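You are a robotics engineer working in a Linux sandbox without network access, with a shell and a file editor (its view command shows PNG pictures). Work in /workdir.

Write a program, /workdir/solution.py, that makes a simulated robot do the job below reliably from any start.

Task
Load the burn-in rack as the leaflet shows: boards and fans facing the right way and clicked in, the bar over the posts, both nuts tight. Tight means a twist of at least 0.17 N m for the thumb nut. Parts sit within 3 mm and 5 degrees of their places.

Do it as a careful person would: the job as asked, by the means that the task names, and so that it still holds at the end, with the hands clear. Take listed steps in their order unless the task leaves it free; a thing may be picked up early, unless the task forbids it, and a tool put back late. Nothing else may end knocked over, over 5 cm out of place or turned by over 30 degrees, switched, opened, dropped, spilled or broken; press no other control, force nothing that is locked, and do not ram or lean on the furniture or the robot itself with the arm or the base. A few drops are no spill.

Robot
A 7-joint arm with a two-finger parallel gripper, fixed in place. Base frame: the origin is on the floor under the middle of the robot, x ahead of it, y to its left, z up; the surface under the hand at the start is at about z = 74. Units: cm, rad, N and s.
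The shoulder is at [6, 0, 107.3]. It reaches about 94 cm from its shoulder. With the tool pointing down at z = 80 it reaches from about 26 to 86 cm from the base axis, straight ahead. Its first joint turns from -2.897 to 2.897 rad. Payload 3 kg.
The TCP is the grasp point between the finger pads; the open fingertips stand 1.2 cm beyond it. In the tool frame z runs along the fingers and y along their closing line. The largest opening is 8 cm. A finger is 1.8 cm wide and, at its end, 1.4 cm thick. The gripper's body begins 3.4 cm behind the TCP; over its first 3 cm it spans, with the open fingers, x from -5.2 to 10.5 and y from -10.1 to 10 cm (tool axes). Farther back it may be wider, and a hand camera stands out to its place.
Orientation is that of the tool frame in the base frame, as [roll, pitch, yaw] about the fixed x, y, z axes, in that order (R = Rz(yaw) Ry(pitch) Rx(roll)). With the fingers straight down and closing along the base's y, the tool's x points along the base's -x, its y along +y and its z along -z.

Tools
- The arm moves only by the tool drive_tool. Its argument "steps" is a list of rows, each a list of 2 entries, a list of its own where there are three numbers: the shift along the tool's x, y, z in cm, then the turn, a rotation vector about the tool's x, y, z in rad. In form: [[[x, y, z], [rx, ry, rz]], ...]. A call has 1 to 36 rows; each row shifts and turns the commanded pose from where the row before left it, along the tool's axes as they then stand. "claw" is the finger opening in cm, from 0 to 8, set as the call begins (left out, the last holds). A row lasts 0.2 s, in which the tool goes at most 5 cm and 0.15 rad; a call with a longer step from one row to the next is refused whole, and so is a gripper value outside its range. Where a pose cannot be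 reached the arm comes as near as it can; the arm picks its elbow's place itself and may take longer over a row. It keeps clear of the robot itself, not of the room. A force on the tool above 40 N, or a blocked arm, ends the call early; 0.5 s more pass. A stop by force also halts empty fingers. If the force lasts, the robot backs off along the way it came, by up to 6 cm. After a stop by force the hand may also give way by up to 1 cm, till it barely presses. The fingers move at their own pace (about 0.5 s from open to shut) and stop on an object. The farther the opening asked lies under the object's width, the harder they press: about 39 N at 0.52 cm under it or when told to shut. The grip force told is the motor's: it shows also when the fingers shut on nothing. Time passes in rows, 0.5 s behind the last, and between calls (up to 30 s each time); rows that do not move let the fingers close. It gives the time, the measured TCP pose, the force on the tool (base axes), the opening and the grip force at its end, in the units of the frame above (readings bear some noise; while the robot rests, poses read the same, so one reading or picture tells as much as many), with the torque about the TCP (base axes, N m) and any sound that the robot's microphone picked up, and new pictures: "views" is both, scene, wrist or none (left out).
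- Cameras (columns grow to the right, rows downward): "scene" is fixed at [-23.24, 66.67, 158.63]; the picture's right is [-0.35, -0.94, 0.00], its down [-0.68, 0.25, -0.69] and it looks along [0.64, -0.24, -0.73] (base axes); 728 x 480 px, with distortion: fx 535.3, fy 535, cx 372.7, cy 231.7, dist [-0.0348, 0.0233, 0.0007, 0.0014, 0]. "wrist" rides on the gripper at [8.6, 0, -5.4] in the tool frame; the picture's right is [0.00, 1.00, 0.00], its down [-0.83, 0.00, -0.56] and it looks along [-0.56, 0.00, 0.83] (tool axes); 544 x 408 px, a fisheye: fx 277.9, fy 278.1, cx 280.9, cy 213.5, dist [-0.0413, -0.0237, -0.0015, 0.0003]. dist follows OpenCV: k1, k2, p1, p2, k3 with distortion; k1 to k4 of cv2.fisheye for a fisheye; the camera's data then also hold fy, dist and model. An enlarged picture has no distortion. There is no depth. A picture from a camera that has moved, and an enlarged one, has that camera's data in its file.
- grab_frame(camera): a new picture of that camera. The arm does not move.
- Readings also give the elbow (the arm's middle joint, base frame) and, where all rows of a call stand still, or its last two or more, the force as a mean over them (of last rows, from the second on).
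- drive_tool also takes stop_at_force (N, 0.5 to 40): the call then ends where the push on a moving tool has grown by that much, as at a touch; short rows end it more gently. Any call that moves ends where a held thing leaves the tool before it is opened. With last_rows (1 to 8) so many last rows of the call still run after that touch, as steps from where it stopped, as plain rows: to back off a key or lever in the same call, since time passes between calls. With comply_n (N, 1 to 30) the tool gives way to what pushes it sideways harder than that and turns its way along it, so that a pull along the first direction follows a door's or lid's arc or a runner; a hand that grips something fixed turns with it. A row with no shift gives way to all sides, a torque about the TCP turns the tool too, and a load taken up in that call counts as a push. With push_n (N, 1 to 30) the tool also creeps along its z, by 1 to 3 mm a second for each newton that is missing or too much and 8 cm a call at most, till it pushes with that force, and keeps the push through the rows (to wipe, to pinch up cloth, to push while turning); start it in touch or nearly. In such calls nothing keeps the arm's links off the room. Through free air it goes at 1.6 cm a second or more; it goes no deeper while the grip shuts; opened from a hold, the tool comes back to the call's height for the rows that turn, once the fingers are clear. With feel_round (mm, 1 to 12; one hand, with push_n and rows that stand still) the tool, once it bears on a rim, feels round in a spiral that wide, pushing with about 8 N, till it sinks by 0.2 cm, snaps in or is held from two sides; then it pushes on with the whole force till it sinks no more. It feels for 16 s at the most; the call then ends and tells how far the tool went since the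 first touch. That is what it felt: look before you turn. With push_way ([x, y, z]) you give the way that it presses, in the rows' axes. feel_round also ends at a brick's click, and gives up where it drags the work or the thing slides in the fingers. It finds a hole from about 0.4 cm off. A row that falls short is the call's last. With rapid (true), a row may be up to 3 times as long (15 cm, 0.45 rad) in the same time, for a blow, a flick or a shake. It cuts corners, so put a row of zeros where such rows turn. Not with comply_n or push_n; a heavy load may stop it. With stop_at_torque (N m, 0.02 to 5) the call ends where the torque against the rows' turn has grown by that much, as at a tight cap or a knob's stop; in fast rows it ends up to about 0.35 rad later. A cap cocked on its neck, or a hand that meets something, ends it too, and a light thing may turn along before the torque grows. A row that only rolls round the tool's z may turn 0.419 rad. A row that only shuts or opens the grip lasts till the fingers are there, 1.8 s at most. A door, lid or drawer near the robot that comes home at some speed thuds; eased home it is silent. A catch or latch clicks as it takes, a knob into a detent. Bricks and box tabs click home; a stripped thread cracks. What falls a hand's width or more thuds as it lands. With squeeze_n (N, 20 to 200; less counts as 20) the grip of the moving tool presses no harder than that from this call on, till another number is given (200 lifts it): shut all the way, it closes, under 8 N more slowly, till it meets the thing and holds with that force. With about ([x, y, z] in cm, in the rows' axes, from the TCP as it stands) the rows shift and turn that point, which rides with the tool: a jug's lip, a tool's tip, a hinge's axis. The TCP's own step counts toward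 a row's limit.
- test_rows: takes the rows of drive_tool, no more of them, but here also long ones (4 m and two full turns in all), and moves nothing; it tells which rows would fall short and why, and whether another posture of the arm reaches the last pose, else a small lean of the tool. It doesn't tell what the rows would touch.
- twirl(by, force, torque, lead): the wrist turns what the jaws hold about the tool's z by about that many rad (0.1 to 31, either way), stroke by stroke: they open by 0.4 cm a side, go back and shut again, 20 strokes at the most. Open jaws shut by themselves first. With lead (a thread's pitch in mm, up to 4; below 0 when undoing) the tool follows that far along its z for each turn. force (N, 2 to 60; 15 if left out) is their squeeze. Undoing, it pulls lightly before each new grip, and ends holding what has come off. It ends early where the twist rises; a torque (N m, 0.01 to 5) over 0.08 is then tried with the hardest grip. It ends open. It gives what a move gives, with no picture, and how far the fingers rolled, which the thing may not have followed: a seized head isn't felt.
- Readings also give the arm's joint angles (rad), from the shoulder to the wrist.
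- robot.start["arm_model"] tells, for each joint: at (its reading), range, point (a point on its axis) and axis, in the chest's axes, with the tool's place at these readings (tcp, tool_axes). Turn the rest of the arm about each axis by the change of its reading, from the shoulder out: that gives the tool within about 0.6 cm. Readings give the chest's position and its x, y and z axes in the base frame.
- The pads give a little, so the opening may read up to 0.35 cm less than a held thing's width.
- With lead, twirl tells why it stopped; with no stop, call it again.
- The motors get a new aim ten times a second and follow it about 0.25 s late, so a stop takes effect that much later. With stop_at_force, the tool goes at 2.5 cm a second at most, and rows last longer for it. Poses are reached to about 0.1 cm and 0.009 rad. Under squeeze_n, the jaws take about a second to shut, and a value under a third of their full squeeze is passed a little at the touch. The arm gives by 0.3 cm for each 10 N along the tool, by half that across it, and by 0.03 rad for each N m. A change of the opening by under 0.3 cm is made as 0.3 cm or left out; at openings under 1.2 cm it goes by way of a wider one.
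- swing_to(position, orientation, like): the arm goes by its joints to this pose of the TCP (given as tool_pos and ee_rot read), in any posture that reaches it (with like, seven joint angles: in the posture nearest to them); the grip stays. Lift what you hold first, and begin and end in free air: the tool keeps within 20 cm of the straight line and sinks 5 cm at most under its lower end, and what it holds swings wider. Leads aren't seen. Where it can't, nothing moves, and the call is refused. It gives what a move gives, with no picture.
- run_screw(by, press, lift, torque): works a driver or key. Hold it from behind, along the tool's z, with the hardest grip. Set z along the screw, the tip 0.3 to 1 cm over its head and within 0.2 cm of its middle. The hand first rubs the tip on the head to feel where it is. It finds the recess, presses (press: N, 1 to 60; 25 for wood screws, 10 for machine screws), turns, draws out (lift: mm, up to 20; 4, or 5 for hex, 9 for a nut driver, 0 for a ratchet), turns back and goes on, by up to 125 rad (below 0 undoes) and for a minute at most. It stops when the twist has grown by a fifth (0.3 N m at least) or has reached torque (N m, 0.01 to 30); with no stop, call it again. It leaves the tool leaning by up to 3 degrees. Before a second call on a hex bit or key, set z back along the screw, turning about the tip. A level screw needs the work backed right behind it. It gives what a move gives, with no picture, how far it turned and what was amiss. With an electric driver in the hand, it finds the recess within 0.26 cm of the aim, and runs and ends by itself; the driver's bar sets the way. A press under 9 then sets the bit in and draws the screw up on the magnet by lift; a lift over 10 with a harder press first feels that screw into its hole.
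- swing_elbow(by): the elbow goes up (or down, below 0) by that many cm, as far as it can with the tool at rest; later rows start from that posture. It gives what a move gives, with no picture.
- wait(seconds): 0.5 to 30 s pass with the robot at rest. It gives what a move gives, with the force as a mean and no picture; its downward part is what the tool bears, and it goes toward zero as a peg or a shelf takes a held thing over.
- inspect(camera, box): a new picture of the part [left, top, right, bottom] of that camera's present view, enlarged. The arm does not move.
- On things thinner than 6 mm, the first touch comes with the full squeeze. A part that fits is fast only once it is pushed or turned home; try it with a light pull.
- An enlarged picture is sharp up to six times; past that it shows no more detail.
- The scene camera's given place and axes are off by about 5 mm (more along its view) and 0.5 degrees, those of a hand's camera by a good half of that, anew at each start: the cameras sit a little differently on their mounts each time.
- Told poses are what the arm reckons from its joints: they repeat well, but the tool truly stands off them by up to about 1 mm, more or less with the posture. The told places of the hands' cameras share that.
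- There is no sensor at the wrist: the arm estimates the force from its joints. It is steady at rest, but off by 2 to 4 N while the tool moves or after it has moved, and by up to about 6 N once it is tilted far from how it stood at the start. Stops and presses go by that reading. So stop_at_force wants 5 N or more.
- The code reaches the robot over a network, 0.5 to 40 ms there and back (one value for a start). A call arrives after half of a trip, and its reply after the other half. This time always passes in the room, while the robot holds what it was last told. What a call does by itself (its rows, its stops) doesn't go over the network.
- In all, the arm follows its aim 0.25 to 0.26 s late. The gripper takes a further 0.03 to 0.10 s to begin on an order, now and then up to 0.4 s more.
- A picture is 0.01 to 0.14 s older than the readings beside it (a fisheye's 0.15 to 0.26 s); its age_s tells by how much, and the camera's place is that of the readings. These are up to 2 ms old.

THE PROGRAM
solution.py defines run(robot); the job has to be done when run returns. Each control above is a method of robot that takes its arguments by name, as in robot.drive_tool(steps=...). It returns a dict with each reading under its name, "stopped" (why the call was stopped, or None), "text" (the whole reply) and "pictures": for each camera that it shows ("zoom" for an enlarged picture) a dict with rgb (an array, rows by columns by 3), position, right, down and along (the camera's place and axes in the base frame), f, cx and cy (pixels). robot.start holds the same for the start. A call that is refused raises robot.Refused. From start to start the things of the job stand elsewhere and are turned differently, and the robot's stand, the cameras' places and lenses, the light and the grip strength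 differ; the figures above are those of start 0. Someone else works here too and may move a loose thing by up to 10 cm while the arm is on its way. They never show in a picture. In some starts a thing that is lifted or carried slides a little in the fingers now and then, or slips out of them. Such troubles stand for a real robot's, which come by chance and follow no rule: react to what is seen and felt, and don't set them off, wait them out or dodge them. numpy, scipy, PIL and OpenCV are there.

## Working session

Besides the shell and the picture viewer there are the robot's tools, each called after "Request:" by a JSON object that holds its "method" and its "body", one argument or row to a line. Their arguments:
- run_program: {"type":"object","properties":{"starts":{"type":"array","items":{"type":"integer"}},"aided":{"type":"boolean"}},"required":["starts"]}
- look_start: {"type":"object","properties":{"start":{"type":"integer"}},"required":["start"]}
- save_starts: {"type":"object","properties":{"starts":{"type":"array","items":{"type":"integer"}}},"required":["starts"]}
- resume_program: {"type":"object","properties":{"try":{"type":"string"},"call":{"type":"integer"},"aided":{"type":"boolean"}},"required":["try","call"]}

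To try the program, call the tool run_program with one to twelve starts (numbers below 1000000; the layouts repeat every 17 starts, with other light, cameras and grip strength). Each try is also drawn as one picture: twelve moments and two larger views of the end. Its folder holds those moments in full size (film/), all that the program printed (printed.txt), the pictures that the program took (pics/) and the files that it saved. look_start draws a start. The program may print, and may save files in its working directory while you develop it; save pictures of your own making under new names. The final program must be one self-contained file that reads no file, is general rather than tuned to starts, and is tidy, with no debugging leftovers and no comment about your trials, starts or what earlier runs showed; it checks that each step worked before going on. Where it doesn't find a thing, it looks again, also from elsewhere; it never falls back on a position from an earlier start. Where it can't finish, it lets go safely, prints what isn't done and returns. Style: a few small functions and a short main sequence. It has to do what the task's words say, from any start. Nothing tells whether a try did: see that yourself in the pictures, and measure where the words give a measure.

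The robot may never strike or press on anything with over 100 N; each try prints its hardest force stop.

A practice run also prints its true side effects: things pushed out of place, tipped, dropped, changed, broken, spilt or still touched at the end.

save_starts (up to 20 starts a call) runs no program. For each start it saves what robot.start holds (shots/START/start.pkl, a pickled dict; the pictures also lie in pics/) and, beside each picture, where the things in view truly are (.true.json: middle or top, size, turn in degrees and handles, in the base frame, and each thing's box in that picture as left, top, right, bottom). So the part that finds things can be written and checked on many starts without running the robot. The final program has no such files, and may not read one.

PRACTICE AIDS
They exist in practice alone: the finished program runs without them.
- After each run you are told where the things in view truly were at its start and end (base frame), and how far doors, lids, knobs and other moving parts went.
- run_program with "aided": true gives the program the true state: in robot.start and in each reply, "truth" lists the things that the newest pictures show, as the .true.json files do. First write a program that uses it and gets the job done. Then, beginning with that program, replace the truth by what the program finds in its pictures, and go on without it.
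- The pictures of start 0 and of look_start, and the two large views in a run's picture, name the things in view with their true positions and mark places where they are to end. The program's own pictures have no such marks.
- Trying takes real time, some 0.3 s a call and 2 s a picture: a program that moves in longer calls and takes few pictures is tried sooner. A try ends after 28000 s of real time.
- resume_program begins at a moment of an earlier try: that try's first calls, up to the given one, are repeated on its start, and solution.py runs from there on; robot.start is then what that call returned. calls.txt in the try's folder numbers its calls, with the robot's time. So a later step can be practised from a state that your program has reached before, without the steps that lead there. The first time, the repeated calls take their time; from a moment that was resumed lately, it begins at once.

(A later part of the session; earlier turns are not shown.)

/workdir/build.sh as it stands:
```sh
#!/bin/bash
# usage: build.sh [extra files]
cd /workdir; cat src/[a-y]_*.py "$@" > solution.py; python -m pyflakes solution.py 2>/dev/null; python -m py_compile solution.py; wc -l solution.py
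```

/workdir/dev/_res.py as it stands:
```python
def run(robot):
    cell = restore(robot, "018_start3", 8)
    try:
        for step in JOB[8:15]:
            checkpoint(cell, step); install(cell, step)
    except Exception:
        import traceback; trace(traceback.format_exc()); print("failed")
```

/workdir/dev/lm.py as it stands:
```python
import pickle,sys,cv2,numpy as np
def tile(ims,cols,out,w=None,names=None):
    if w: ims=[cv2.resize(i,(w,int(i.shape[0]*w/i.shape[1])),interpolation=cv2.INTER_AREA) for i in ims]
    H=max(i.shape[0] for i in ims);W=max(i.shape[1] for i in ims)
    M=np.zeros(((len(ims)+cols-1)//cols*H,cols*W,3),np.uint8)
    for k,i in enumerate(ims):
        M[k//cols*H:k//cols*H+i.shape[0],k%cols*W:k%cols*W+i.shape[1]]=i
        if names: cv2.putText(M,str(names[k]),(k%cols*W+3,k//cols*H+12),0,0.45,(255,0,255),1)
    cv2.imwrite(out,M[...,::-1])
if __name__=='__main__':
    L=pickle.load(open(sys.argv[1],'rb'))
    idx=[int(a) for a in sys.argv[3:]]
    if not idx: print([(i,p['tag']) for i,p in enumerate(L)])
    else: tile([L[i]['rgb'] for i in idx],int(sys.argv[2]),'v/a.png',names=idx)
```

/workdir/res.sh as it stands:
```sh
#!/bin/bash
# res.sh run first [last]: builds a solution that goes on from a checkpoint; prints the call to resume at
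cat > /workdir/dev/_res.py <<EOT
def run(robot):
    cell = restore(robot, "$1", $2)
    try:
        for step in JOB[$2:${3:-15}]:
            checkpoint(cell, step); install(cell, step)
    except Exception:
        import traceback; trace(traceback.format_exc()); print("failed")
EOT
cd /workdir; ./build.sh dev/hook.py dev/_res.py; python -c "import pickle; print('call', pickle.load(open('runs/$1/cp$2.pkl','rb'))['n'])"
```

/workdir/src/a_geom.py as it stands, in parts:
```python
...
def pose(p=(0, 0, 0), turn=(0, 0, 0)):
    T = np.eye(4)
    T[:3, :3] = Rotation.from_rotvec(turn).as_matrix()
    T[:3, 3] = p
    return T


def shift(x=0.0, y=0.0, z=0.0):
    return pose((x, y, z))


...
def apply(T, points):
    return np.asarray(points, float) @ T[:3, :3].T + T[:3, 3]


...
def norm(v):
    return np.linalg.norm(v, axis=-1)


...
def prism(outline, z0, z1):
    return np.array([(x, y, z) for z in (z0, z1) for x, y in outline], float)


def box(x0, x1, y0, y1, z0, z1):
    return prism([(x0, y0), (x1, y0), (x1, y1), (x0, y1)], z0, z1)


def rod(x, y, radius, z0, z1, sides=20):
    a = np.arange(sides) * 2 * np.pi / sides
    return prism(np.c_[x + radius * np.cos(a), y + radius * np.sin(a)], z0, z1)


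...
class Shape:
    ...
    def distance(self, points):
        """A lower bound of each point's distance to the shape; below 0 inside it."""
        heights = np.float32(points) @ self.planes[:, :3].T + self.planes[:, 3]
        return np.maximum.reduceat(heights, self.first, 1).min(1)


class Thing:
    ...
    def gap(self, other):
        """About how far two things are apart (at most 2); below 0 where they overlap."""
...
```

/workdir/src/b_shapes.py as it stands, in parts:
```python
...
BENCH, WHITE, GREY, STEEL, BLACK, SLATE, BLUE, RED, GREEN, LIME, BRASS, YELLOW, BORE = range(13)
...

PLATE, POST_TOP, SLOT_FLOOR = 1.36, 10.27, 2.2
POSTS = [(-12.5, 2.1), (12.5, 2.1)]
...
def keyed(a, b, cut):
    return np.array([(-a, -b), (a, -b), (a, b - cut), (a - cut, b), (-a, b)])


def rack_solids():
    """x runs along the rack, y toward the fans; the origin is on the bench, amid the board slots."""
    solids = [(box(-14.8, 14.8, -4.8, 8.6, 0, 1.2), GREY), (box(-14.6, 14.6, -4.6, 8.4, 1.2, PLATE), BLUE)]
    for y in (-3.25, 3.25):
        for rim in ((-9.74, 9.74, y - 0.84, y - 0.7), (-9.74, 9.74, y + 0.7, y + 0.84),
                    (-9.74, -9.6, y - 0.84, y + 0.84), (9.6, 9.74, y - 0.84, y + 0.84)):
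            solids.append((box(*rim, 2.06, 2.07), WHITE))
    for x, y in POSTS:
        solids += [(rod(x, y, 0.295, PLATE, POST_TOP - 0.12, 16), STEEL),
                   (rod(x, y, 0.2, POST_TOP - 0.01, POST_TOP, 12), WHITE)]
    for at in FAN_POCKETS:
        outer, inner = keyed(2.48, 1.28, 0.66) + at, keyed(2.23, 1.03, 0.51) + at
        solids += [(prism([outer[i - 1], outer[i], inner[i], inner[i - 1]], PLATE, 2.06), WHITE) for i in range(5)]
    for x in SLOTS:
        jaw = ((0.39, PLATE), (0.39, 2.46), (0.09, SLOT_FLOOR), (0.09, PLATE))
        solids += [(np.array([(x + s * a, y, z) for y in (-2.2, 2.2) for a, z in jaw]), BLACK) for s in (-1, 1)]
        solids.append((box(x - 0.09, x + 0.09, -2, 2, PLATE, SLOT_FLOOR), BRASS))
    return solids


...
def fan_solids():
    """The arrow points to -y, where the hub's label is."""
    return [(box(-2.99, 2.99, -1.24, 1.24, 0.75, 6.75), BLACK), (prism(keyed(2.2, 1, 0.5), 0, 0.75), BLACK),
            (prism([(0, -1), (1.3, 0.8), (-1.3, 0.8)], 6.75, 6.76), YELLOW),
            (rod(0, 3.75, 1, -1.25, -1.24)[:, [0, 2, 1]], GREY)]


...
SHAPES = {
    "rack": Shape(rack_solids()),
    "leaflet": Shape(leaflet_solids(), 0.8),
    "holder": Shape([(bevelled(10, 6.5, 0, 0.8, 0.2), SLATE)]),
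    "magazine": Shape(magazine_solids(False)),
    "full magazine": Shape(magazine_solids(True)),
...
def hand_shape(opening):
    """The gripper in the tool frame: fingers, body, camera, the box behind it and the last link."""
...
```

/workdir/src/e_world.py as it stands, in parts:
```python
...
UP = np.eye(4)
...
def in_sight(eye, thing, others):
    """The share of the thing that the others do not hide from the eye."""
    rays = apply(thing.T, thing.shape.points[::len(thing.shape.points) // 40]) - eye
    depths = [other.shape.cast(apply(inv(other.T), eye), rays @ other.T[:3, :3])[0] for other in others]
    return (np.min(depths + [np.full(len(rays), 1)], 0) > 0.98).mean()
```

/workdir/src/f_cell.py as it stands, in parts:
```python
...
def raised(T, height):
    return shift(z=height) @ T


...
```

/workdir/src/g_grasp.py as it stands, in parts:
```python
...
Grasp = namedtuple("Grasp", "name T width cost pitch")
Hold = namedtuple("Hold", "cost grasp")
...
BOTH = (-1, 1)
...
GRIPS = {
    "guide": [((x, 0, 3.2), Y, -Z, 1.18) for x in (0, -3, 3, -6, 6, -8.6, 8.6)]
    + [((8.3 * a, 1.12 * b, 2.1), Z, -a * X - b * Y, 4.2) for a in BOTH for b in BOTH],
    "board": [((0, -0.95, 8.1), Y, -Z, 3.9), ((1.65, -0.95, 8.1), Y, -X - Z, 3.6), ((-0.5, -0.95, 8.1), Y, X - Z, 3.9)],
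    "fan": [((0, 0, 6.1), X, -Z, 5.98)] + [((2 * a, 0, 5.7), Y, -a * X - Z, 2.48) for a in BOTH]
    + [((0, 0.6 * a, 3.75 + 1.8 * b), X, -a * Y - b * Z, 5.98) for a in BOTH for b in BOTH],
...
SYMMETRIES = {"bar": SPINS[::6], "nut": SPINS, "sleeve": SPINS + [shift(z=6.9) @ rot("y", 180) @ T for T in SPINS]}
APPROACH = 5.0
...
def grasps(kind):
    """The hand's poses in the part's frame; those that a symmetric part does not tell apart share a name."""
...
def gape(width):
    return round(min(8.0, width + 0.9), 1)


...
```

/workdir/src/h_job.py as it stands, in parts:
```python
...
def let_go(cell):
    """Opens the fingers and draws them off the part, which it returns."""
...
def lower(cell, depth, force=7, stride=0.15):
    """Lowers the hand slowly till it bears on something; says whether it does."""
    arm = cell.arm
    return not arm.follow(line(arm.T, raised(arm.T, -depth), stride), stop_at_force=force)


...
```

```bash
cd /workdir && cat src/g_grasp.py src/h_job.py dev/hook.py
```

```text
# ------------------------------------------------------------------ choosing grasps

Grasp = namedtuple("Grasp", "name T width cost pitch")
Hold = namedtuple("Hold", "cost grasp")
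X, Y, Z = np.eye(3)
BOTH = (-1, 1)
# In each part's frame: the grasp point, the closing line, the way the fingers point, and the width.
# The slanting ones serve to stand up a part that lies.
GRIPS = {
    "guide": [((x, 0, 3.2), Y, -Z, 1.18) for x in (0, -3, 3, -6, 6, -8.6, 8.6)]
    + [((8.3 * a, 1.12 * b, 2.1), Z, -a * X - b * Y, 4.2) for a in BOTH for b in BOTH],
    "board": [((0, -0.95, 8.1), Y, -Z, 3.9), ((1.65, -0.95, 8.1), Y, -X - Z, 3.6), ((-0.5, -0.95, 8.1), Y, X - Z, 3.9)],
    "fan": [((0, 0, 6.1), X, -Z, 5.98)] + [((2 * a, 0, 5.7), Y, -a * X - Z, 2.48) for a in BOTH]
    + [((0, 0.6 * a, 3.75 + 1.8 * b), X, -a * Y - b * Z, 5.98) for a in BOTH for b in BOTH],
    "sleeve": [((0, 0, 6.3), Y, -Z, 1.4), ((1, 0, 6), Y, -X - Z, 1.4)],
    "bar": [((0, 0, 4.8), Y, -Z, 1.2), ((0, 1, 2.3), X, -Y - Z, 6.4)],
    "nut": [((0, 0, 2), Y, -Z, 2.42), ((0.5, 0, 1.75), Y, -X - Z, 2.42), ((0.5, 0, -0.22), Y, Z - X, 2.42)],
}
SPINS = [rot("z", yaw) for yaw in range(0, 360, 30)]
SYMMETRIES = {"bar": SPINS[::6], "nut": SPINS, "sleeve": SPINS + [shift(z=6.9) @ rot("y", 180) @ T for T in SPINS]}
APPROACH = 5.0


@lru_cache(None)
def grasps(kind):
    """The hand's poses in the part's frame; those that a symmetric part does not tell apart share a name."""
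    found = []
    for (i, (point, closing, way, width)), side in product(enumerate(GRIPS[kind]), BOTH):
        G, way = pose(point), way / norm(way)
        G[:3, :3] = np.c_[np.cross(side * closing, way), side * closing, way]
        for pitch in (0, -7, 7, -15, 15, -25, 25, -35, 35, -45, 45):
            T = G @ rot("y", pitch)
            if Thing("hand", hand_shape(gape(width)), T).gap(Thing(kind, SHAPES[kind], UP)) > 0.15:
                found += [Grasp((i, side, pitch), S @ T, width, 2 * norm(point[:2]), abs(pitch) if way[2] == -1 else 90)
                          for S in SYMMETRIES.get(kind, [UP])]
    return found


def gape(width):
    return round(min(8.0, width + 0.9), 1)


def holds(cell, part, others, rise=3.0, most_pitch=90):
    """The best grasp of each name by which the hand can take or leave the part where it is."""
    options = [grasp for grasp in grasps(part.kind) if grasp.pitch <= most_pitch
               and (part.T @ grasp.T)[2, 2] < -0.55 and abs((part.T @ grasp.T)[2, 1]) < 0.45]
    ends = [part.T @ grasp.T for grasp in options]
    ways = [way for T in ends for way in (T, T @ shift(z=-APPROACH), raised(T, rise))]
    within, wrists = cell.arm.reaches(ways) if ways else np.zeros((2, 0))
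    found = {}
    for i in np.flatnonzero(within.reshape(-1, 3).all(1)):
        grasp, T = options[i], ends[i]
        cost = grasp.cost + tilt(T @ DOWN) + abs(cell.arm.polar(T)[5] - 45) / 60
        if grasp.name in found and found[grasp.name].cost < cost:
            continue
        room = min(cell.clearance(ways[k], gape(grasp.width), others, wrists[k]) for k in (3 * i, 3 * i + 1))
        if room > 0.12:
            hold = Hold(cost + 25 * max(0, 1 - room), grasp)
            found[grasp.name] = min(hold, found.get(grasp.name, hold), key=lambda option: option.cost)
    return found


def free_spots(cell, part):
    """A few places amid the known things with most room for the part, in easy reach."""
    others, hull = cell.besides(part), ConvexHull(np.vstack(cell.footprint)).equations
    spots = np.mgrid[-20:100:2, -80:100:2, 0:1].reshape(3, -1).T + (0, 0, BENCH_Z + 0.5)
    spots = spots[(spots[:, :2] @ hull[:, :2].T + hull[:, 2]).max(1) < -1]
    room = np.min([other.shape.distance(apply(inv(other.T), spots + (0, 0, z))) for other in others for z in (0, 2)], 0)
    merit = np.minimum(room, 9) - np.maximum(abs(norm((spots - cell.arm.shoulder)[:, :2]) - 55) - 8, 0) / 2
    for _ in range(3):
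        spot = spots[merit.argmax()]
        merit[norm(spots - spot) < 8] = -99
        yield spot


def stopovers(cell, part):
    """Poses in which the part can be left and taken anew: on the bench, or for a board in a free slot."""
    others = cell.besides(part)
    if part.kind == "board":
        places = [part.at(cell.rack.T @ shift(x, 0, SLOT_FLOOR + 0.3) @ spin) for x in SLOTS for spin in SPINS[::6]]
        return [there for there in places if all(norm(there.middle - other.middle) > 2 for other in others[1:])]
    rests = [UP] if tilt(part.T) < 60 else RESTS[part.kind] + (ON_SIDE if part.kind == "guide" else [])
    places = [stood(part.at(pose(spot) @ rot("z", yaw) @ rest @ pose(-part.shape.middle)), [])
              for spot in free_spots(cell, part) for rest in rests if rest is UP or abs(rest[2, 2]) < 0.1
              for yaw in range(0, 1 if part.kind in ROUND and rest is UP else 360, 45)]
    return [there for there in places if all(there.gap(other) > 1.5 for other in others)]


def plan(cell, part, seat, rise, most_pitch):
    """The next move toward the seat: a grasp, the part's pose after it, and whether that is the seat."""
    others = cell.besides(part)
    here, last = holds(cell, part, others), holds(cell, part.at(seat), others, rise, most_pitch)
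    moves = [(2 * hold.cost, hold.grasp, seat) for hold in last.values()]
    stops, onward = None, {}
    for depth in range(4):
        first = [move for move in moves if move[1].name in here]
        if first:
            _, grasp, T = min(first, key=lambda move: move[0] + here[move[1].name].cost)
            mine = here[grasp.name].grasp
            return mine, T @ grasp.T @ inv(mine.T), depth == 0
        if stops is None:
            stops = [(there.T, holds(cell, there, others, 6)) for there in stopovers(cell, part)] if here else []
        for cost, grasp, _ in moves:
            onward[grasp.name] = min(cost, onward.get(grasp.name, cost))
        costs = [min([hold.cost + onward[name] for name, hold in stop.items() if name in onward], default=None)
                 for _, stop in stops]
        moves = [(cost + hold.cost, hold.grasp, T) for cost, (T, stop) in zip(costs, stops) if cost is not None
                 for hold in stop.values()]
    raise Trouble(f"the hand finds no way to take a {part.kind}")


# ------------------------------------------------------------------ handling the parts

def size_up(cell, part):
    """Looks at a part from close by and corrects its pose; says whether it is still there."""
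    size, others = part.shape.radius, cell.besides(part)
    views = cell.watch(part, 13 + size, size + 2)
    ratings = {thing: rate(thing, views, others) for thing in look_alikes(part.at(part.T))}
    if max(ratings.values()) < 0.68:
        views += cell.watch(part, 16 + size, size + 3)
        things = list(ratings) + list(filter(None, [search(part.kind, views, part.middle, 3, others)]))
        for thing in [thing.at(thing.T) for thing in things]:
            fit(thing, views, others, [0.5, 0.5, 0.5, 10, 10, 6])
            things.append(thing)
        ratings = {thing: rate(thing, views, others) for thing in things}
    best = max(ratings, key=ratings.get)
    trace("size_up", best, list(ratings.values()), best.middle - part.middle)  #D
    part.T = levelled(best)
    return ratings[best] > SURE


def fetch(cell, kind):
    """The loose part of this kind that was found or handled last, as it stands now."""
    near = None
    for _ in range(4):
        loose = [thing for thing in cell.besides(*cell.fixed) if thing.kind == kind]
        if loose and size_up(cell, loose[-1]):
            return loose[-1]
        if loose:
            cell.things.remove(loose[-1])
            near = loose[-1].middle
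        cell.survey(near)
    raise Trouble(f"a {kind} was not found")


def pick(cell, part, grasp):
    arm = cell.arm
    arm.grip(gape(grasp.width))
    cell.travel(part.T @ grasp.T @ shift(z=-APPROACH))
    seen = part.at(part.T)
    share = fit(seen, [arm.look(part.middle, part.shape.radius + 1)], cell.besides(part), [0.2, 0.2, 0.03, 0.5, 0.5, 1])
    trace("hover", share, inv(part.T) @ seen.T)  #D
    if share < 0.5:
        raise Trouble(f"the {part.kind} is no longer where it was")
    part.T, goal = seen.T, seen.T @ grasp.T
    arm.settle(goal @ shift(z=-APPROACH))
    if arm.follow(line(arm.T, goal, 0.3), stop_at_force=8):
        arm.settle(goal, 0.04)
    elif norm((goal - arm.T)[:3, 3]) < 0.4:
        arm.settle(raised(arm.T, 0.1), 0.04)
    else:
        raise Trouble(f"the hand met something on its way to the {part.kind}")
    arm.grip(0)
    if abs(arm.opening - grasp.width + 0.05) > 0.4:
        arm.grip(gape(grasp.width))
        raise Trouble(f"the fingers missed the {part.kind}")
    cell.things.remove(part)
    cell.load, cell.grasp = part.at(pose((inv(arm.T) @ goal)[:3, 3] * (1, 0, 1)) @ inv(grasp.T)), grasp
    arm.follow(line(arm.T, raised(arm.T, 2), 0.3), stop_at_force=20)
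    study_load(cell)


def holding(cell):
    return cell.load is not None and cell.arm.opening > cell.grasp.width - 0.5


def study_load(cell):
    """Corrects the pose of the part in the fingers by a picture, which it returns."""
    arm, load = cell.arm, cell.load
    if not holding(cell):
        raise Trouble(f"the {load.kind} has slipped out of the fingers")
    view = arm.look(apply(arm.T, load.middle), load.shape.radius + 2)
    shares = {}
    for slack in (1, 4):
        held = load.at(arm.T @ load.T)
        spread = [0.15 * slack, 0.05, 0.15 * slack, 0.4, 1.5 * slack, 1]
        shares[held] = fit(held, [view], cell.things, spread, arm.T, arm.T[:3, 3]) - 0.02 * slack
        if shares[held] > 0.75:
            break
    held = max(shares, key=shares.get)
    trace("load", list(shares.values()), inv(arm.T) @ held.T @ cell.grasp.T)  #D
    if shares[held] < 0.4:
        raise Trouble(f"the {load.kind} does not lie in the fingers as it should")
    load.T = inv(arm.T) @ held.T
    return view


def let_go(cell):
    """Opens the fingers and draws them off the part, which it returns."""
    arm, part = cell.arm, cell.load.at(cell.arm.T @ cell.load.T)
    arm.grip(gape(cell.grasp.width))
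    cell.load = None
    cell.things.append(part)
    arm.follow(line(arm.T, arm.T @ shift(z=-APPROACH), 0.6))
    return part


def lower(cell, depth, force=7, stride=0.15):
    """Lowers the hand slowly till it bears on something; says whether it does."""
    arm = cell.arm
    return not arm.follow(line(arm.T, raised(arm.T, -depth), stride), stop_at_force=force)


def set_down(cell, place):
    """Leaves the part in the hand on the bench, in this pose."""
    cell.travel(raised(place, 2.5) @ inv(cell.load.T))
    study_load(cell)
    cell.arm.settle(raised(place, 0.5) @ inv(cell.load.T), 0.06)
    lower(cell, 1.2, 6, 0.1)
    let_go(cell)


def aim(cell, seat, height):
    """Brings the part to this height over its seat (given in the rack's frame), by a picture of both."""
    arm = cell.arm
    view = study_load(cell)
    held, rack = cell.load.at(arm.T @ cell.load.T), cell.rack.at(cell.rack.T)
    views = [view] if held.shape.radius > 8 else [view, arm.look(apply(rack.T, seat[:3, 3]), 14)]
    share = fit(rack, views, cell.besides(cell.rack) + [held], [0.1, 0.1, 0.05, 0.1, 0.1, 0.2], pivot=apply(rack.T, seat[:3, 3]))
    goal = (rack.T if share > 0.5 else cell.rack.T) @ seat
    trace("aim", share, inv(cell.rack.T @ seat) @ goal, "off", inv(goal) @ held.T)  #D
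    arm.settle(raised(goal, height) @ inv(cell.load.T))
    return goal


def insert(cell, seat, entry, force):
    """Lowers the part in the hand into its seat and presses it home."""
    arm = cell.arm
    cell.travel(raised(cell.rack.T @ seat, entry + 2) @ inv(cell.load.T))
    aim(cell, seat, entry + 0.5)
    for attempt in range(3):
        goal = aim(cell, seat, entry + 0.3)
        lower(cell, entry + 0.8)
        trace("lowered", inv(goal) @ arm.T @ cell.load.T, arm.force)  #D
        for options in (dict(push_n=10), dict(push_n=15), dict(push_n=12, feel_round=3)):
            height = (arm.T @ cell.load.T - goal)[2, 3]
            if height > 0.3:
                arm.follow([], 6, **options)
                trace("eased", options, inv(goal) @ arm.T @ cell.load.T, arm.force)  #D
        height = (arm.T @ cell.load.T - goal)[2, 3]
        if height < entry - 0.35:
            break
        arm.settle(raised(goal, entry + 0.5) @ inv(cell.load.T), 0.06)
    else:
        raise Trouble(f"the {cell.load.kind} does not enter its seat")
    for f in force:  #D
        arm.follow([], 8, push_n=f)
        trace("pressed", f, inv(goal) @ arm.T @ cell.load.T, arm.force)  #D


def sits(cell, part, seat):
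    """Checks by a picture that a part is in its seat."""
    views = [cell.arm.look(part.middle, part.shape.radius + 5)]
    rack, part.T = cell.rack.at(cell.rack.T), cell.rack.T @ seat
    fit(rack, views, cell.besides(cell.rack), [0.1, 0.1, 0.05, 0.1, 0.1, 0.2], pivot=part.middle)
    share = fit(part, views, cell.besides(part), [0.15, 0.15, 0.25, 1, 1, 1])
    trace("sits", share, inv(rack.T @ seat) @ part.T)  #D
    return True


def tighten(cell, seat):
    arm = cell.arm
    cell.travel(raised(cell.rack.T @ seat, 3.2) @ inv(cell.load.T))
    aim(cell, seat, 1.7)
    goal = aim(cell, seat, 1.5)
    lower(cell, 1.0, 5, 0.06)
    trace("lowered", inv(goal) @ arm.T @ cell.load.T, arm.force)  #D
    for _ in range(5):
        arm.note(arm.robot.twirl(by=31, lead=1, torque=0.25))
        trace("twirl", inv(goal) @ arm.T @ cell.load.T, arm.force)  #D
        if (inv(goal) @ arm.T @ cell.load.T)[2, 3] < 0.1 and "twist" in arm.text: break


# ------------------------------------------------------------------ the job

Step = namedtuple("Step", "kind seat entry force")
JOB = ([Step("guide", shift(0, y, PLATE) @ rot("z", 180 * (y > 0)), 0.7, (5, 10)) for y in (3.25, -3.25)]
       + [Step("board", shift(x, 0, SLOT_FLOOR), 3.4, (6, 10, 15, 20, 25)) for x in SLOTS]
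       + [Step("fan", shift(x, y, PLATE), 0.7, (6, 10, 15, 20, 25)) for x, y in FAN_POCKETS]
       + [Step("sleeve", shift(x, y, PLATE), POST_TOP - PLATE, (5,)) for x, y in POSTS]
       + [Step("bar", shift(0, POSTS[0][1], 8.26), 2.0, (5, 10))]
       + [Step("nut", shift(x, y, 9.06), 1.2, ()) for x, y in POSTS])


def move_on(cell, step):
    """Takes a part to the step's seat, or to a place from which it can get there; says whether it is seated."""
    part = fetch(cell, step.kind)
    grasp, place, final = plan(cell, part, cell.rack.T @ step.seat, step.entry + 2, 0 if step.kind == "nut" else 25)
    trace("plan", step.kind, grasp.name, final, place, "lean", tilt(part.T @ grasp.T @ DOWN), tilt(place @ grasp.T @ DOWN))  #D
    pick(cell, part, grasp)
    seat = inv(cell.rack.T) @ place
    if final and step.kind == "nut":
        tighten(cell, seat)
    elif final or step.kind == "board":
        insert(cell, seat, step.entry, step.force if final else ())
    else:
        set_down(cell, place)
    part = let_go(cell)
    if final and sits(cell, part, seat):
        part.T = cell.rack.T @ seat
        cell.fixed.append(part)
    return part in cell.fixed


def recover(cell):
    """Frees the hand after a trouble, and finds again what fell out of it."""
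    arm, lost = cell.arm, cell.load and not holding(cell)
    if holding(cell):
        raise Trouble("holding")
    cell.load = None
    if lost:
        arm.grip(8)
        cell.survey(arm.T[:3, 3])


def install(cell, step):
    for _ in range(8):
        try:
            if move_on(cell, step):
                return
        except Trouble as trouble:
            trace("TROUBLE", trouble)  #D
            recover(cell)
    raise Trouble(f"a {step.kind} could not be put in")


def run(robot):
    robot = _Spy(robot)  #D
    cell = Cell(robot)
    _STATE["cell"] = cell  #D
    cell.find_fixtures()
    cell.survey()
    cell.calibrate(cell.watch(cell.rack, 26, 17, 3))
    for step in JOB:
        checkpoint(cell, step)  #D
        install(cell, step)


import pickle, time as _time
_T0 = _time.time(); _VIEWS = []; _STATE = {}
np.set_printoptions(precision=2, suppress=True, linewidth=200)
def _fmt(a):
    if isinstance(a, np.ndarray) and a.shape == (4, 4): return f"<{a[:3,3]} r{np.degrees(rotvec(a))}>"
    if isinstance(a, Thing): return f"{a.kind}<{a.middle} yaw {heading(a.T[:3,0]):.1f} tilt {tilt(a.T):.1f}>"
    if isinstance(a, (float, np.floating)): return f"{a:.2f}"
    if isinstance(a, list): return "[" + " ".join(map(_fmt, a)) + "]"
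    return str(a)
def trace(*a):
    with open("log.txt", "a") as f: print(f"{_time.time()-_T0:.0f}s c{_STATE.get('n',0)} v{len(_VIEWS)}", *map(_fmt, a), file=f)
def keep_view(view, arm):
    cell = _STATE.get("cell")
    d = dict(jpg=cv2.imencode(".jpg", view.rgb, [1, 96])[1], f=view.f, centre=view.centre, T=view.T, tool=arm.T, opening=arm.opening,
             things=[(t.kind, t.T) for t in cell.things] if cell else [], load=(cell.load.kind, cell.load.T) if cell and cell.load else None)
    _VIEWS.append(0); view.n = len(_VIEWS) - 1
    with open("views.pkl", "ab") as f: pickle.dump(d, f)
class _Spy:
    def __init__(s, r): s.r = r; s.start = r.start; s.Refused = r.Refused
    def __getattr__(s, n):
        def call(**k):
            _STATE["n"] = _STATE.get("n", 0) + 1
            o = getattr(s.r, n)(**k); s.last = o
            if "truth" in o: _STATE["truth"] = o["truth"]
            extra = [l for l in o["text"].split("\n") if l.split(":")[0] not in ("time_s","tool_pos","ee_rot","force","moment","opening","gripper_force","joint angles","elbow","chest position","chest axes","mean force","joints allow a turn about the tool's z of")]
            if n not in ("inspect", "grab_frame") and (extra or o["stopped"]): trace("  *", n, {a: b for a, b in k.items() if a != "steps"}, o.get("time_s"), o.get("tool_pos"), o.get("force"), o.get("opening"), " | ".join(extra)[:330])
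            return o
        return call
def checkpoint(cell, step):
    i = [s is step for s in JOB].index(True); trace("=====", step.kind, i)
    st = {k: v for k, v in cell.arm.robot.start.items()}
    pickle.dump(dict(things=[(t.kind, t.T, t in cell.fixed) for t in cell.things], err=cell.arm.mount_error, gain=cell.arm.gain,
                     foot=cell.footprint, n=_STATE["n"], start=st), open(f"cp{i}.pkl", "wb"))
def restore(robot, run, i):
    d = pickle.load(open(f"/workdir/runs/{run}/cp{i}.pkl", "rb")); spy = _Spy(robot); now = robot.start
    spy.start = d.get("start") or pickle.load(open(f"/workdir/shots/{run.split('start')[1]}/start.pkl", "rb"))
    cell = _STATE["cell"] = Cell(spy); cell.arm.note(robot.drive_tool(steps=STILL)); _STATE["n"] = d["n"] + 1
    cell.things = [Thing(k, SHAPES[k], T) for k, T, _ in d["things"]]; cell.rack = cell.things[0]
    cell.fixed = [t for t, (_, _, f) in zip(cell.things, d["things"]) if f]
    cell.arm.mount_error, cell.arm.gain, cell.footprint, cell.headroom = d["err"], d["gain"], d["foot"], 0.0
    return cell
```

```bash
cd /workdir && cat dev/lg.sh dev/sv.py dev/fv.py dev/base.py; ls runs; cat shots/0/pics/*scene*.true.json | head -80
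```

```text
#!/bin/bash
# lg.sh run from-pattern-occurrence lines : compact log
f=$(ls -d /workdir/runs/*$1 | tail -1)/log.txt
awk -v k="$2" -v n="${3:-1}" '$0~"===== "k{c++} c>=n' $f | sed -E 's/; the commanded pose[^|]*//; s/the force on the tool changed by as much as was asked/force/; s/ +/ /g; s/\[ /[/g; s/drive_tool //; s/^[0-9]+s //' | head -${4:-40} | cut -c1-${5:-210}
exec(open('/workdir/dev/base.py').read())
# usage: sv.py run cols width i j k ...   (overlay with the things known at the next view)
V=load_views(sys.argv[1]); idx=[int(a) for a in sys.argv[4:]]
ims=[]
for i in idx:
    v=V[i]; w=V[min(i+1,len(V)-1)]
    T=list(w.things)+([v.load] if v.load else [])
    ims.append(overlay(v,[t for t in T if v.shows(v.project(t.corners),-20).any()]) if int(sys.argv[3])>0 else v.rgb)
tile(ims,int(sys.argv[2]),'v/a.png',w=abs(int(sys.argv[3])),names=idx)
exec(open('/workdir/dev/base.py').read())
# fv.py run zoom idx...: refit the load and the rack in these views and draw
V=load_views(sys.argv[1]); ims=[]
for i in map(int,sys.argv[3:]):
    v=V[i]; held=v.load; rack=v.things[0]; T0=held.T
    s=fit(held,[v],v.things,[.15,.05,.15,.4,1.5,1],v.tool,v.tool[:3,3]); R0=rack.T
    r=fit(rack,[v],v.things[1:]+[held],[0.1, 0.1, 0.05, 0.1, 0.1, 0.2],pivot=held.middle)
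    print(i,v.rgb.shape,round(s,2),round(r,2),(inv(T0)@held.T)[:3,3],(inv(R0)@rack.T)[:3,3])
    ims.append(overlay(v,[held,rack],v.things[1:],z=float(sys.argv[2])))
tile(ims,len(ims),'v/a.png')
import pickle,sys,time,json,glob
sys.path.insert(0,'/workdir/dev')
for f in sorted(glob.glob('/workdir/src/[a-y]_*.py')): exec(compile(open(f).read(),f,'exec'))
from lm import tile
np.set_printoptions(precision=2,suppress=True,linewidth=170)
def trace(*a): print(*a)
def told(p):
    T=np.eye(4); T[:3,:3]=Rotation.from_matrix(np.c_[p['right'],p['down'],p['along']]).as_matrix(); T[:3,3]=p['position']; return T
def mkview(p,H=np.eye(4)):
    rgb=p['rgb']
    if p.get('model')=='radial':
        K=np.array([[p['f'],0,p['cx']],[0,p['fy'],p['cy']],[0,0,1]]); rgb=cv2.undistort(rgb,K,p['dist'])
    return View(rgb,p['f'],(p['cx'],p['cy']),told(p)@H)
def overlay(v,things,others=(),z=1):
    im=cv2.resize(v.rgb,None,fx=z,fy=z,interpolation=cv2.INTER_CUBIC)
    for t in things:
        o=Outline(v,t,[x for x in list(things)+list(others) if x is not t],0.2,most=1500)
        if not len(o.index): continue
        off,cl=o.peaks(1.5)
        for p,a,c in zip(o.pixels,off,cl):
            cv2.circle(im,tuple(np.rint((p+.5)*z-.5).astype(int).tolist()),0 if o.scale*z<12 else 1,(0,255,0) if abs(a)<1.3 and c>.3 else (255,0,255),-1)
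    return im
def ps(T): return f'{T[:3,3]} yaw {heading(T[:3,0]):.1f} tilt {tilt(T):.1f}'
KINDS={'card guide':'guide','spacer sleeve':'sleeve','hold-down bar':'bar','burn-in board':'board','cooling fan':'fan','thumb nut':'nut','fittings holder':'holder'}
def true_things(truth):
    out=[]
    for t in (truth['things'] if isinstance(truth,dict) else truth):
        k=KINDS.get(t['name'])
        if k:
            th=Thing(k,SHAPES[k],pose(t['centre'])@rot('z',t['yaw']+(180 if k=='guide' else 0))@pose(-SHAPES[k].middle)); th.tilt=t['tilt']
            if k=='board': th.T=pose(t['centre'])@rot('z',t['yaw'])@rot('y',4)@pose(-SHAPES[k].middle)
            if k=='holder': th.T[2,3]=74
            out.append(th)
    return out
def survey_views(s):
    L,truth,mount=pickle.load(open(glob.glob(f'/workdir/runs/01[12]_start{s}/log.pkl')[0],'rb'))
    g=white_balance(L[0]['rgb']); V=[]
    for p in L:
        v=mkview(p); v.own=white_balance(v.rgb)/g; v.rgb=balanced(v.rgb,g); v.blind=[Thing('hand',blind_shape(8.0),p['T'])]; v.tag=p['tag']; V.append(v)
    TT=true_things(truth)
    if not any(t.kind=='holder' for t in TT): TT+=[t for t in true_things(L[-2]['truth']) if t.kind=='holder']
    return V,TT
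def scene_view(s):
    d=pickle.load(open(f'/workdir/shots/{s}/start.pkl','rb')); v=mkview(d['pictures']['scene']); v.rgb=balanced(v.rgb,white_balance(v.rgb)); return v
def rundir(a): return sorted(glob.glob(f'/workdir/runs/*_start{a}'))[-1] if str(a).isdigit() else '/workdir/runs/'+a
def load_views(a):
    V=[]
    with open(rundir(a)+'/views.pkl','rb') as f:
        while True:
            try: d=pickle.load(f)
            except EOFError: break
            v=View(cv2.imdecode(d['jpg'],1),d['f'],d['centre'],d['T'],[Thing('hand',blind_shape(round(d['opening'],1)),d['tool'])])
            v.tool=d['tool']; v.things=[Thing(k,SHAPES[k],T) for k,T in d['things']]; v.load=d['load'] and Thing(d['load'][0],SHAPES[d['load'][0]],d['tool']@d['load'][1]); V.append(v)
    return V
def truth0(s):
    out={}
    for c in ('scene','wrist'):
        for t in true_things(json.load(open(f'/workdir/shots/{s%17}/pics/000_{c}.true.json'))): out[(t.kind,*t.middle.round(1))]=t
    return list(out.values())
002_start2
003_start15
004_start2
005_start2
006_start2
007_start2
008_start2
009_start2
010_start2
011_start0
011_start1
011_start2
011_start3
011_start4
011_start5
011_start6
011_start7
011_start8
012_start10
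012_start11
012_start12
012_start13
012_start14
012_start15
012_start16
012_start9
013_start15
014_start15
015_start1
015_start13
015_start14
015_start15
015_start16
015_start5
015_start8
015_start9
016_start2
017_start2
018_start3
018_start4
018_start6
019_start3
{"time_s": 0.0, "things": [{"name": "card guide", "centre": [58.5, 14.9, 76.1], "size": [19.0, 1.2, 4.2], "yaw": -45.0, "tilt": 0, "foot_top_z": [74.0, 78.2], "box": [440, 144, 472, 208]}, {"name": "spacer sleeve", "centre": [58.1, 37.1, 78.2], "size": [1.4, 1.4, 6.9], "yaw": -45.0, "tilt": 0, "foot_top_z": [74.8, 81.7], "box": [365, 178, 372, 205]}, {"name": "card guide", "centre": [59.9, 22.2, 76.1], "size": [19.0, 1.2, 4.2], "yaw": 131.0, "tilt": 0, "foot_top_z": [74.0, 78.2], "box": [405, 149, 445, 211]}, {"name": "spacer sleeve", "centre": [68.7, 26.5, 78.2], "size": [1.4, 1.4, 6.9], "yaw": -45.0, "tilt": 0, "foot_top_z": [74.8, 81.7], "box": [391, 140, 398, 166]}, {"name": "hold-down bar", "centre": [36.9, 44.2, 76.8], "size": [27.6, 1.6, 5.6], "yaw": -49.0, "tilt": 0, "foot_top_z": [74.0, 79.6], "box": [333, 235, 406, 338]}, {"name": "burn-in board", "centre": [18.5, 71.6, 79.4], "size": [1.4, 5.8, 9.2], "yaw": -160.0, "tilt": 4, "foot_top_z": [74.7, 84.0], "box": [226, 379, 266, 417]}, {"name": "burn-in board", "centre": [21.6, 72.8, 79.4], "size": [1.4, 5.8, 9.2], "yaw": -160.0, "tilt": 4, "foot_top_z": [74.7, 84.0], "box": [215, 364, 255, 403]}, {"name": "burn-in board", "centre": [24.7, 73.9, 79.4], "size": [1.4, 5.8, 9.2], "yaw": -160.0, "tilt": 4, "foot_top_z": [74.7, 84.0], "box": [205, 350, 245, 389]}, {"name": "burn-in board", "centre": [27.8, 75.0, 79.4], "size": [1.4, 5.8, 9.2], "yaw": -160.0, "tilt": 4, "foot_top_z": [74.7, 84.0], "box": [195, 336, 235, 375]}, {"name": "burn-in board", "centre":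 [30.9, 76.1, 79.4], "size": [1.4, 5.8, 9.2], "yaw": -160.0, "tilt": 4, "foot_top_z": [74.7, 84.0], "box": [185, 324, 226, 363]}, {"name": "burn-in board", "centre": [34.0, 77.3, 79.4], "size": [1.4, 5.8, 9.2], "yaw": -160.0, "tilt": 4, "foot_top_z": [74.7, 84.0], "box": [176, 311, 217, 349]}, {"name": "cooling fan", "centre": [65.1, 40.4, 78.2], "size": [6.0, 2.5, 6.8], "yaw": -45.0, "tilt": 0, "foot_top_z": [74.8, 81.5], "box": [333, 156, 355, 194]}, {"name": "thumb nut", "centre": [63.5, 34.3, 75.5], "size": [2.4, 2.4, 1.5], "yaw": 62.0, "tilt": 0, "foot_top_z": [74.8, 76.3], "box": [368, 177, 377, 188]}, {"name": "cooling fan", "centre": [72.0, 33.6, 78.2], "size": [6.0, 2.5, 6.8], "yaw": -45.0, "tilt": 0, "foot_top_z": [74.8, 81.5], "box": [352, 133, 372, 169]}, {"name": "thumb nut", "centre": [82.7, 28.8, 74.7], "size": [2.4, 2.4, 1.5], "yaw": -121.0, "tilt": 0, "foot_top_z": [74.0, 75.5], "box": [361, 129, 370, 135]}, {"name": "fittings holder", "centre": [65.9, 34.3, 75.1], "size": [20.0, 13.0, 2.2], "yaw": -45.0, "tilt": 0, "foot_top_z": [74.0, 76.2], "box": [324, 152, 409, 216]}]}
```

View /workdir/start0/pics/000_scene.png

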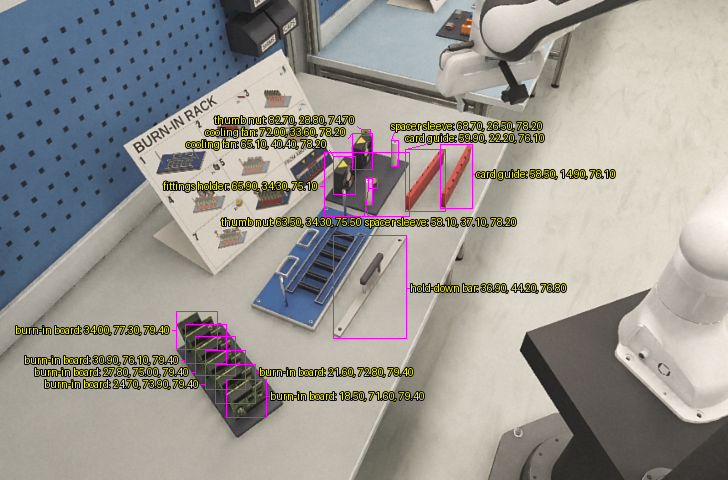

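```bash
cd /workdir && cat dev/m_rack2.py dev/m_fan.py; cat dev/t10.py
```

```text
exec(open('/workdir/dev/pm2.py').read())
def build(gx,gy0,gy1,gz,gzb,bx,by0,by1,ro,ri,rx,rz,pa,pb,pia,pib,pz,py,px,pc,pic,sy,sx,sr,st,tr,tz):
    solids = [(box(-gx, gx, gy0, gy1, gzb, gz), GREY), (box(-bx, bx, by0, by1, gz, PLATE), BLUE)]
    for y in (-3.25, 3.25):
        for rim in ((-rx, rx, y - ro, y - ri), (-rx, rx, y + ri, y + ro), (-rx, -rx+.14, y - ro, y + ro), (rx-.14, rx, y - ro, y + ro)):
            solids.append((box(*rim, rz-.01, rz), WHITE))
    for x in (-sx,sx): solids += [(rod(x, sy, sr, PLATE, st, 16), STEEL), (rod(x, sy, tr, tz - 0.01, tz, 12), WHITE)]
    for at in ((-px,py),(px,py)):
        outer, inner = keyed(pa, pb, pc) + at, keyed(pia, pib, pic) + at
        solids += [(prism([outer[i - 1], outer[i], inner[i], inner[i - 1]], PLATE, pz), WHITE) for i in range(5)]
    for x in SLOTS:
        jaw = ((0.39, PLATE), (0.39, 2.46), (0.09, SLOT_FLOOR), (0.09, PLATE))
        solids += [(np.array([(x + s * a, y, z) for y in (-2.2, 2.2) for a, z in jaw]), BLACK) for s in (-1, 1)]
        solids.append((box(x - 0.09, x + 0.09, -2, 2, PLATE, SLOT_FLOOR), BRASS))
    return solids
obs=[]
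for run in ['018_start4','018_start6','019_start3']:
    for v in load_views(run):
        if v.load is not None and norm((v.tool[:3,3]-v.things[0].middle)[:2])<15: obs.append([v.things[0].T,[v],v.things[1:]+[v.load]])
refine('rack',build,dict(gx=14.8,gy0=-4.8,gy1=8.6,gz=1.2,gzb=0,bx=14.6,by0=-4.6,by1=8.4,ro=.84,ri=.7,rx=9.74,rz=2.07,pa=2.48,pb=1.28,pia=2.23,pib=1.03,pz=2.06,py=6.8,px=4.2,pc=.66,pic=.51,sy=2.1,sx=12.5,sr=.295,st=10.15,tr=.2,tz=10.27),obs[::2],spacing=.3,iters=4,spread=(.1,.1,.1,.15,.15,.2))
exec(open('/workdir/dev/pm2.py').read())
def build(y,z1,fx,fy,z0f,ay0,ay1,ax,az,hr,hy,hz):
    return [(box(-3, 3, -y, y, 0.75, z1), BLACK), (prism(keyed(fx, fy, 0.5), z0f, 0.75), BLACK),
            (prism([(0, ay0), (ax, ay1), (-ax, ay1)], z1, az), YELLOW), (rod(0, hz, hr, -hy, -1.1)[:, [0, 2, 1]], GREY)]
obs=groups('fan',['018_start3','018_start4','018_start6','019_start3'])
refine('fan',build,dict(y=1.24,z1=6.75,fx=2.2,fy=1,z0f=0,ay0=-1,ay1=.8,ax=1.3,az=6.8,hr=1,hy=1.27,hz=3.75),obs,iters=5)
exec(open('/workdir/dev/base.py').read())
for a in sys.argv[1:]:
    V=load_views('015_start'+a); TT=truth0(int(a)); known=list(V[15].things); rack=known[0]
    print('start',a, open(rundir('015_start'+a)+'/log.txt').read().count('calibrate '))
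    for i in range(8,17):
        v=V[i]; out=[]
        for t in [rack]+[t for t in TT if t.kind in('guide','sleeve','bar','holder') and t.tilt<1]:
            if not v.shows(v.project(t.corners),0).all(): continue
            x=t.at(t.T); sh=fit(x,[v],[k for k in TT+[rack] if k is not t],[.4,.4,.005,.01,.01,1])
            out.append(f'{t.kind[:3]} {(x.middle-t.middle)[:2]} {sh:.1f}')
        print(i,v.T[:3,3].round(0),' | '.join(out))
```

```bash
cd /workdir && python - <<'E'
import re
def sub(f,a,b):
    s=open(f).read(); assert s.count(a)==1,(f,a,s.count(a)); open(f,'w').write(s.replace(a,b))
f='src/b_shapes.py'
sub(f,'1.36, 10.27, 2.2','1.36, 10.25, 2.2')
sub(f,'[(box(-14.8, 14.8, -4.8, 8.6, 0, 1.2), GREY), (box(-14.6, 14.6, -4.6, 8.4, 1.2, PLATE), BLUE)]','[(box(-14.8, 14.8, -4.83, 8.55, 0, 1.15), GREY), (box(-14.6, 14.6, -4.6, 8.38, PLATE - 0.02, PLATE), BLUE)]')
sub(f,'''((-9.74, 9.74, y - 0.84, y - 0.7), (-9.74, 9.74, y + 0.7, y + 0.84),
                    (-9.74, -9.6, y - 0.84, y + 0.84), (9.6, 9.74, y - 0.84, y + 0.84))''','''((-9.75, 9.75, y - 0.83, y - 0.69), (-9.75, 9.75, y + 0.69, y + 0.83),
                    (-9.75, -9.6, y - 0.83, y + 0.83), (9.6, 9.75, y - 0.83, y + 0.83))''')
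sub(f,'rod(x, y, 0.295,','rod(x, y, 0.28,')
sub(f,'keyed(2.48, 1.28, 0.66) + at, keyed(2.23, 1.03, 0.51) + at','keyed(2.47, 1.27, 0.66) + at, keyed(2.29, 1.09, 0.54) + at')
sub(f,'PLATE, 2.06), WHITE) for i in range(5)]','PLATE, 2.07), WHITE) for i in range(5)]')
sub(f,'''[(box(-2.99, 2.99, -1.24, 1.24, 0.75, 6.75), BLACK), (prism(keyed(2.2, 1, 0.5), 0, 0.75), BLACK),
            (prism([(0, -1), (1.3, 0.8), (-1.3, 0.8)], 6.75, 6.76), YELLOW),
            (rod(0, 3.75, 1, -1.25, -1.24)[:, [0, 2, 1]], GREY)]''','''[(box(-3, 3, -1.24, 1.24, 0.75, 6.72), BLACK), (prism(keyed(2.2, 1, 0.5), 0, 0.75), BLACK),
            (prism([(0, -1), (1.31, 0.81), (-1.31, 0.81)], 6.72, 6.75), YELLOW),
            (rod(0, 3.8, 1, -1.26, -1.24)[:, [0, 2, 1]], GREY)]''')
f='src/g_grasp.py'
sub(f,'"name T width cost pitch"','"name T back width cost pitch"')
sub(f,'''    "bar": [((0, 0, 4.8), Y, -Z, 1.2), ((0, 1, 2.3), X, -Y - Z, 6.4)],''','''    "bar": [((0, 0, 4.8), Y, -Z, 1.2), ((0, 0.4, 2.5), X, -Z, 6.4), ((0, 0.95, 2.45), X, -Y - Z, 6.4)],''')
sub(f,'''APPROACH = 5.0

''','''WAYS_OUT = {("bar", 1): (0, 3.4, 1.6)}
PAD = np.mgrid[-0.5:0.6:0.25, 0:1, -0.4:0.9:0.2].reshape(3, -1).T


def fits(part, T, back, width):
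    """Whether the open hand gets to this pose without touching the part, and both pads then bear on it."""
    pads = [apply(T, PAD + (0, side * (width / 2 - 0.2), 0)) for side in BOTH]
    return (all(part.shape.distance(pad).min() < 0 for pad in pads) and
            all(Thing("hand", hand_shape(gape(width)), T @ pose(k * back)).gap(part) > 0.15 for k in (0, 0.2, 0.4, 0.6)))

''')
sub(f,'''            if Thing("hand", hand_shape(gape(width)), T).gap(Thing(kind, SHAPES[kind], UP)) > 0.15:
                found += [Grasp((i, side, pitch), S @ T, width, 2 * norm(point[:2]), abs(pitch) if way[2] == -1 else 90)
                          for S in SYMMETRIES.get(kind, [UP])]''','''            back = T[:3, :3].T @ WAYS_OUT.get((kind, i), -5 * T[:3, 2])
            if fits(Thing(kind, SHAPES[kind], UP), T, back, width):
                found += [Grasp((i, side, pitch), S @ T, pose(back), width, 2 * norm(point[:2]) + 25 * (i * (kind == "bar") > 0),
                                abs(pitch) if way[2] == -1 else 90) for S in SYMMETRIES.get(kind, [UP])]''')
sub(f,'''    ways = [way for T in ends for way in (T, T @ shift(z=-APPROACH), raised(T, rise))]''','''    ways = [way for T, grasp in zip(ends, options) for way in (T, T @ grasp.back, raised(T, rise))]''')
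sub(f,'''            hold = Hold(cost + 25 * max(0, 1 - room), grasp)
''','''            hidden = 1 - in_sight((ways[3 * i + 2] @ cell.arm.mount)[:3, 3], part, others)
            hold = Hold(cost + 25 * max(0, 1 - room) + 12 * hidden, grasp)
''')
f='src/h_job.py'
s=open(f).read().replace('part.T @ grasp.T @ shift(z=-APPROACH)','part.T @ grasp.T @ grasp.back').replace('goal @ shift(z=-APPROACH)','goal @ grasp.back').replace('arm.T @ shift(z=-APPROACH)','arm.T @ cell.grasp.back')
s=s.replace('''    lower(cell, 1.2, 6, 0.1)
    let_go(cell)
''','''    lower(cell, 1.2, 6, 0.1)
''')
open(f,'w').write(s)
E
cat > /tmp/t.py <<'E'
exec(open('/workdir/dev/base.py').read())
for k in GRIPS:
    names={}
    for g in grasps(k): names.setdefault(g.name[:2],set()).add(g.name[2])
    print(k,{n:sorted(p) for n,p in names.items() if n[0] in (0,1,2,3,4,5,7)})
E
python /tmp/t.py
```

```text
guide {(0, -1): [-15, -7, 0, 7, 15, 25, 35], (0, 1): [-15, -7, 0, 7, 15, 25, 35], (1, -1): [-15, -7, 0, 7, 15, 25, 35], (1, 1): [-35, -25, -15, -7, 0, 7, 15, 25, 35], (2, -1): [-35, -25, -15, -7, 0, 7, 15, 25, 35], (2, 1): [-15, -7, 0, 7, 15, 25, 35], (3, -1): [-15, -7, 0, 7, 15, 25, 35, 45], (3, 1): [-45, -35, -25, -15, -7, 0, 7, 15, 25, 35], (4, -1): [-45, -35, -25, -15, -7, 0, 7, 15, 25, 35], (4, 1): [-15, -7, 0, 7, 15, 25, 35, 45], (5, -1): [-15, -7, 0, 7, 15, 25, 35, 45], (5, 1): [-45, -35, -25, -15, -7, 0, 7, 15, 25, 35], (7, -1): [-45, -35, -25, -15, -7, 0, 7, 15, 25, 35], (7, 1): [-35, -25, -15, -7, 0, 7, 15, 25, 35, 45]}
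board {(0, -1): [-45, -35, -25, -15, -7, 0, 7, 15, 25, 35, 45], (0, 1): [-45, -35, -25, -15, -7, 0, 7, 15, 25, 35, 45], (1, -1): [-45, -35, -25, -15, -7, 0, 7, 15, 25, 35, 45], (1, 1): [-45, -35, -25, -15, -7, 0, 7, 15, 25, 35, 45], (2, -1): [-45, -35, -25, -15, -7, 0, 7, 15, 25, 35], (2, 1): [-35, -25, -15, -7, 0, 7, 15, 25, 35, 45]}
fan {(0, -1): [-45, -35, -25, -15, -7, 0, 7, 15, 25, 35, 45], (0, 1): [-45, -35, -25, -15, -7, 0, 7, 15, 25, 35, 45], (1, -1): [-45, -35, -25, -15, -7, 0, 7, 15, 25, 35, 45], (1, 1): [-45, -35, -25, -15, -7, 0, 7, 15, 25, 35, 45], (2, -1): [-45, -35, -25, -15, -7, 0, 7, 15, 25, 35, 45], (2, 1): [-45, -35, -25, -15, -7, 0, 7, 15, 25, 35, 45], (3, -1): [-45, -35, -25, -15, -7, 0, 7, 15, 25, 35, 45], (3, 1): [-45, -35, -25, -15, -7, 0, 7, 15, 25, 35, 45], (4, -1): [-45, -35, -25, -15, -7, 0, 7, 15, 25, 35, 45], (4, 1): [-45, -35, -25, -15, -7, 0, 7, 15, 25, 35, 45], (5, -1): [-45, -35, -25, -15, -7, 0, 7, 15, 25, 35, 45], (5, 1): [-45, -35, -25, -15, -7, 0, 7, 15, 25, 35, 45]}
sleeve {(0, -1): [-45, -35, -25, -15, -7, 0, 7, 15, 25, 35, 45], (0, 1): [-45, -35, -25, -15, -7, 0, 7, 15, 25, 35, 45], (1, -1): [-45, -35, -25, -15, -7, 0, 7, 15, 25, 35], (1, 1): [-35, -25, -15, -7, 0, 7, 15, 25, 35, 45]}
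bar {(0, -1): [-35, -25, -15, -7, 0, 7, 15, 25, 35, 45], (0, 1): [-35, -25, -15, -7, 0, 7, 15, 25, 35, 45], (1, -1): [-25, -15, -7, 0, 7, 15, 25, 35, 45], (1, 1): [-45, -35, -25, -15, -7, 0, 7, 15, 25], (2, -1): [-15, -7, 7, 15, 25, 35, 45], (2, 1): [-45, -35, -25, -15, -7, 7, 15]}
nut {(0, -1): [-45, -35, -25, -15, -7, 0, 7, 15, 25, 35, 45], (0, 1): [-45, -35, -25, -15, -7, 0, 7, 15, 25, 35, 45], (1, -1): [-45, -35, -25, -15, -7, 0, 7, 15, 25, 35, 45], (1, 1): [-45, -35, -25, -15, -7, 0, 7, 15, 25, 35, 45], (2, -1): [-45, -35, -25, -15, -7, 0, 7, 15, 25], (2, 1): [-25, -15, -7, 0, 7, 15, 25, 35, 45]}
```

```bash
cd /workdir && tail -3 runs/019_start3/calls.txt | cut -c1-200; wc -l runs/019_start3/calls.txt; ./res.sh 019_start3 12
```

```text
569 1085.2 s drive_tool
570 1086.7 s drive_tool
571 1089.4 s drive_tool
571 runs/019_start3/calls.txt
1395 solution.py
call 543
```

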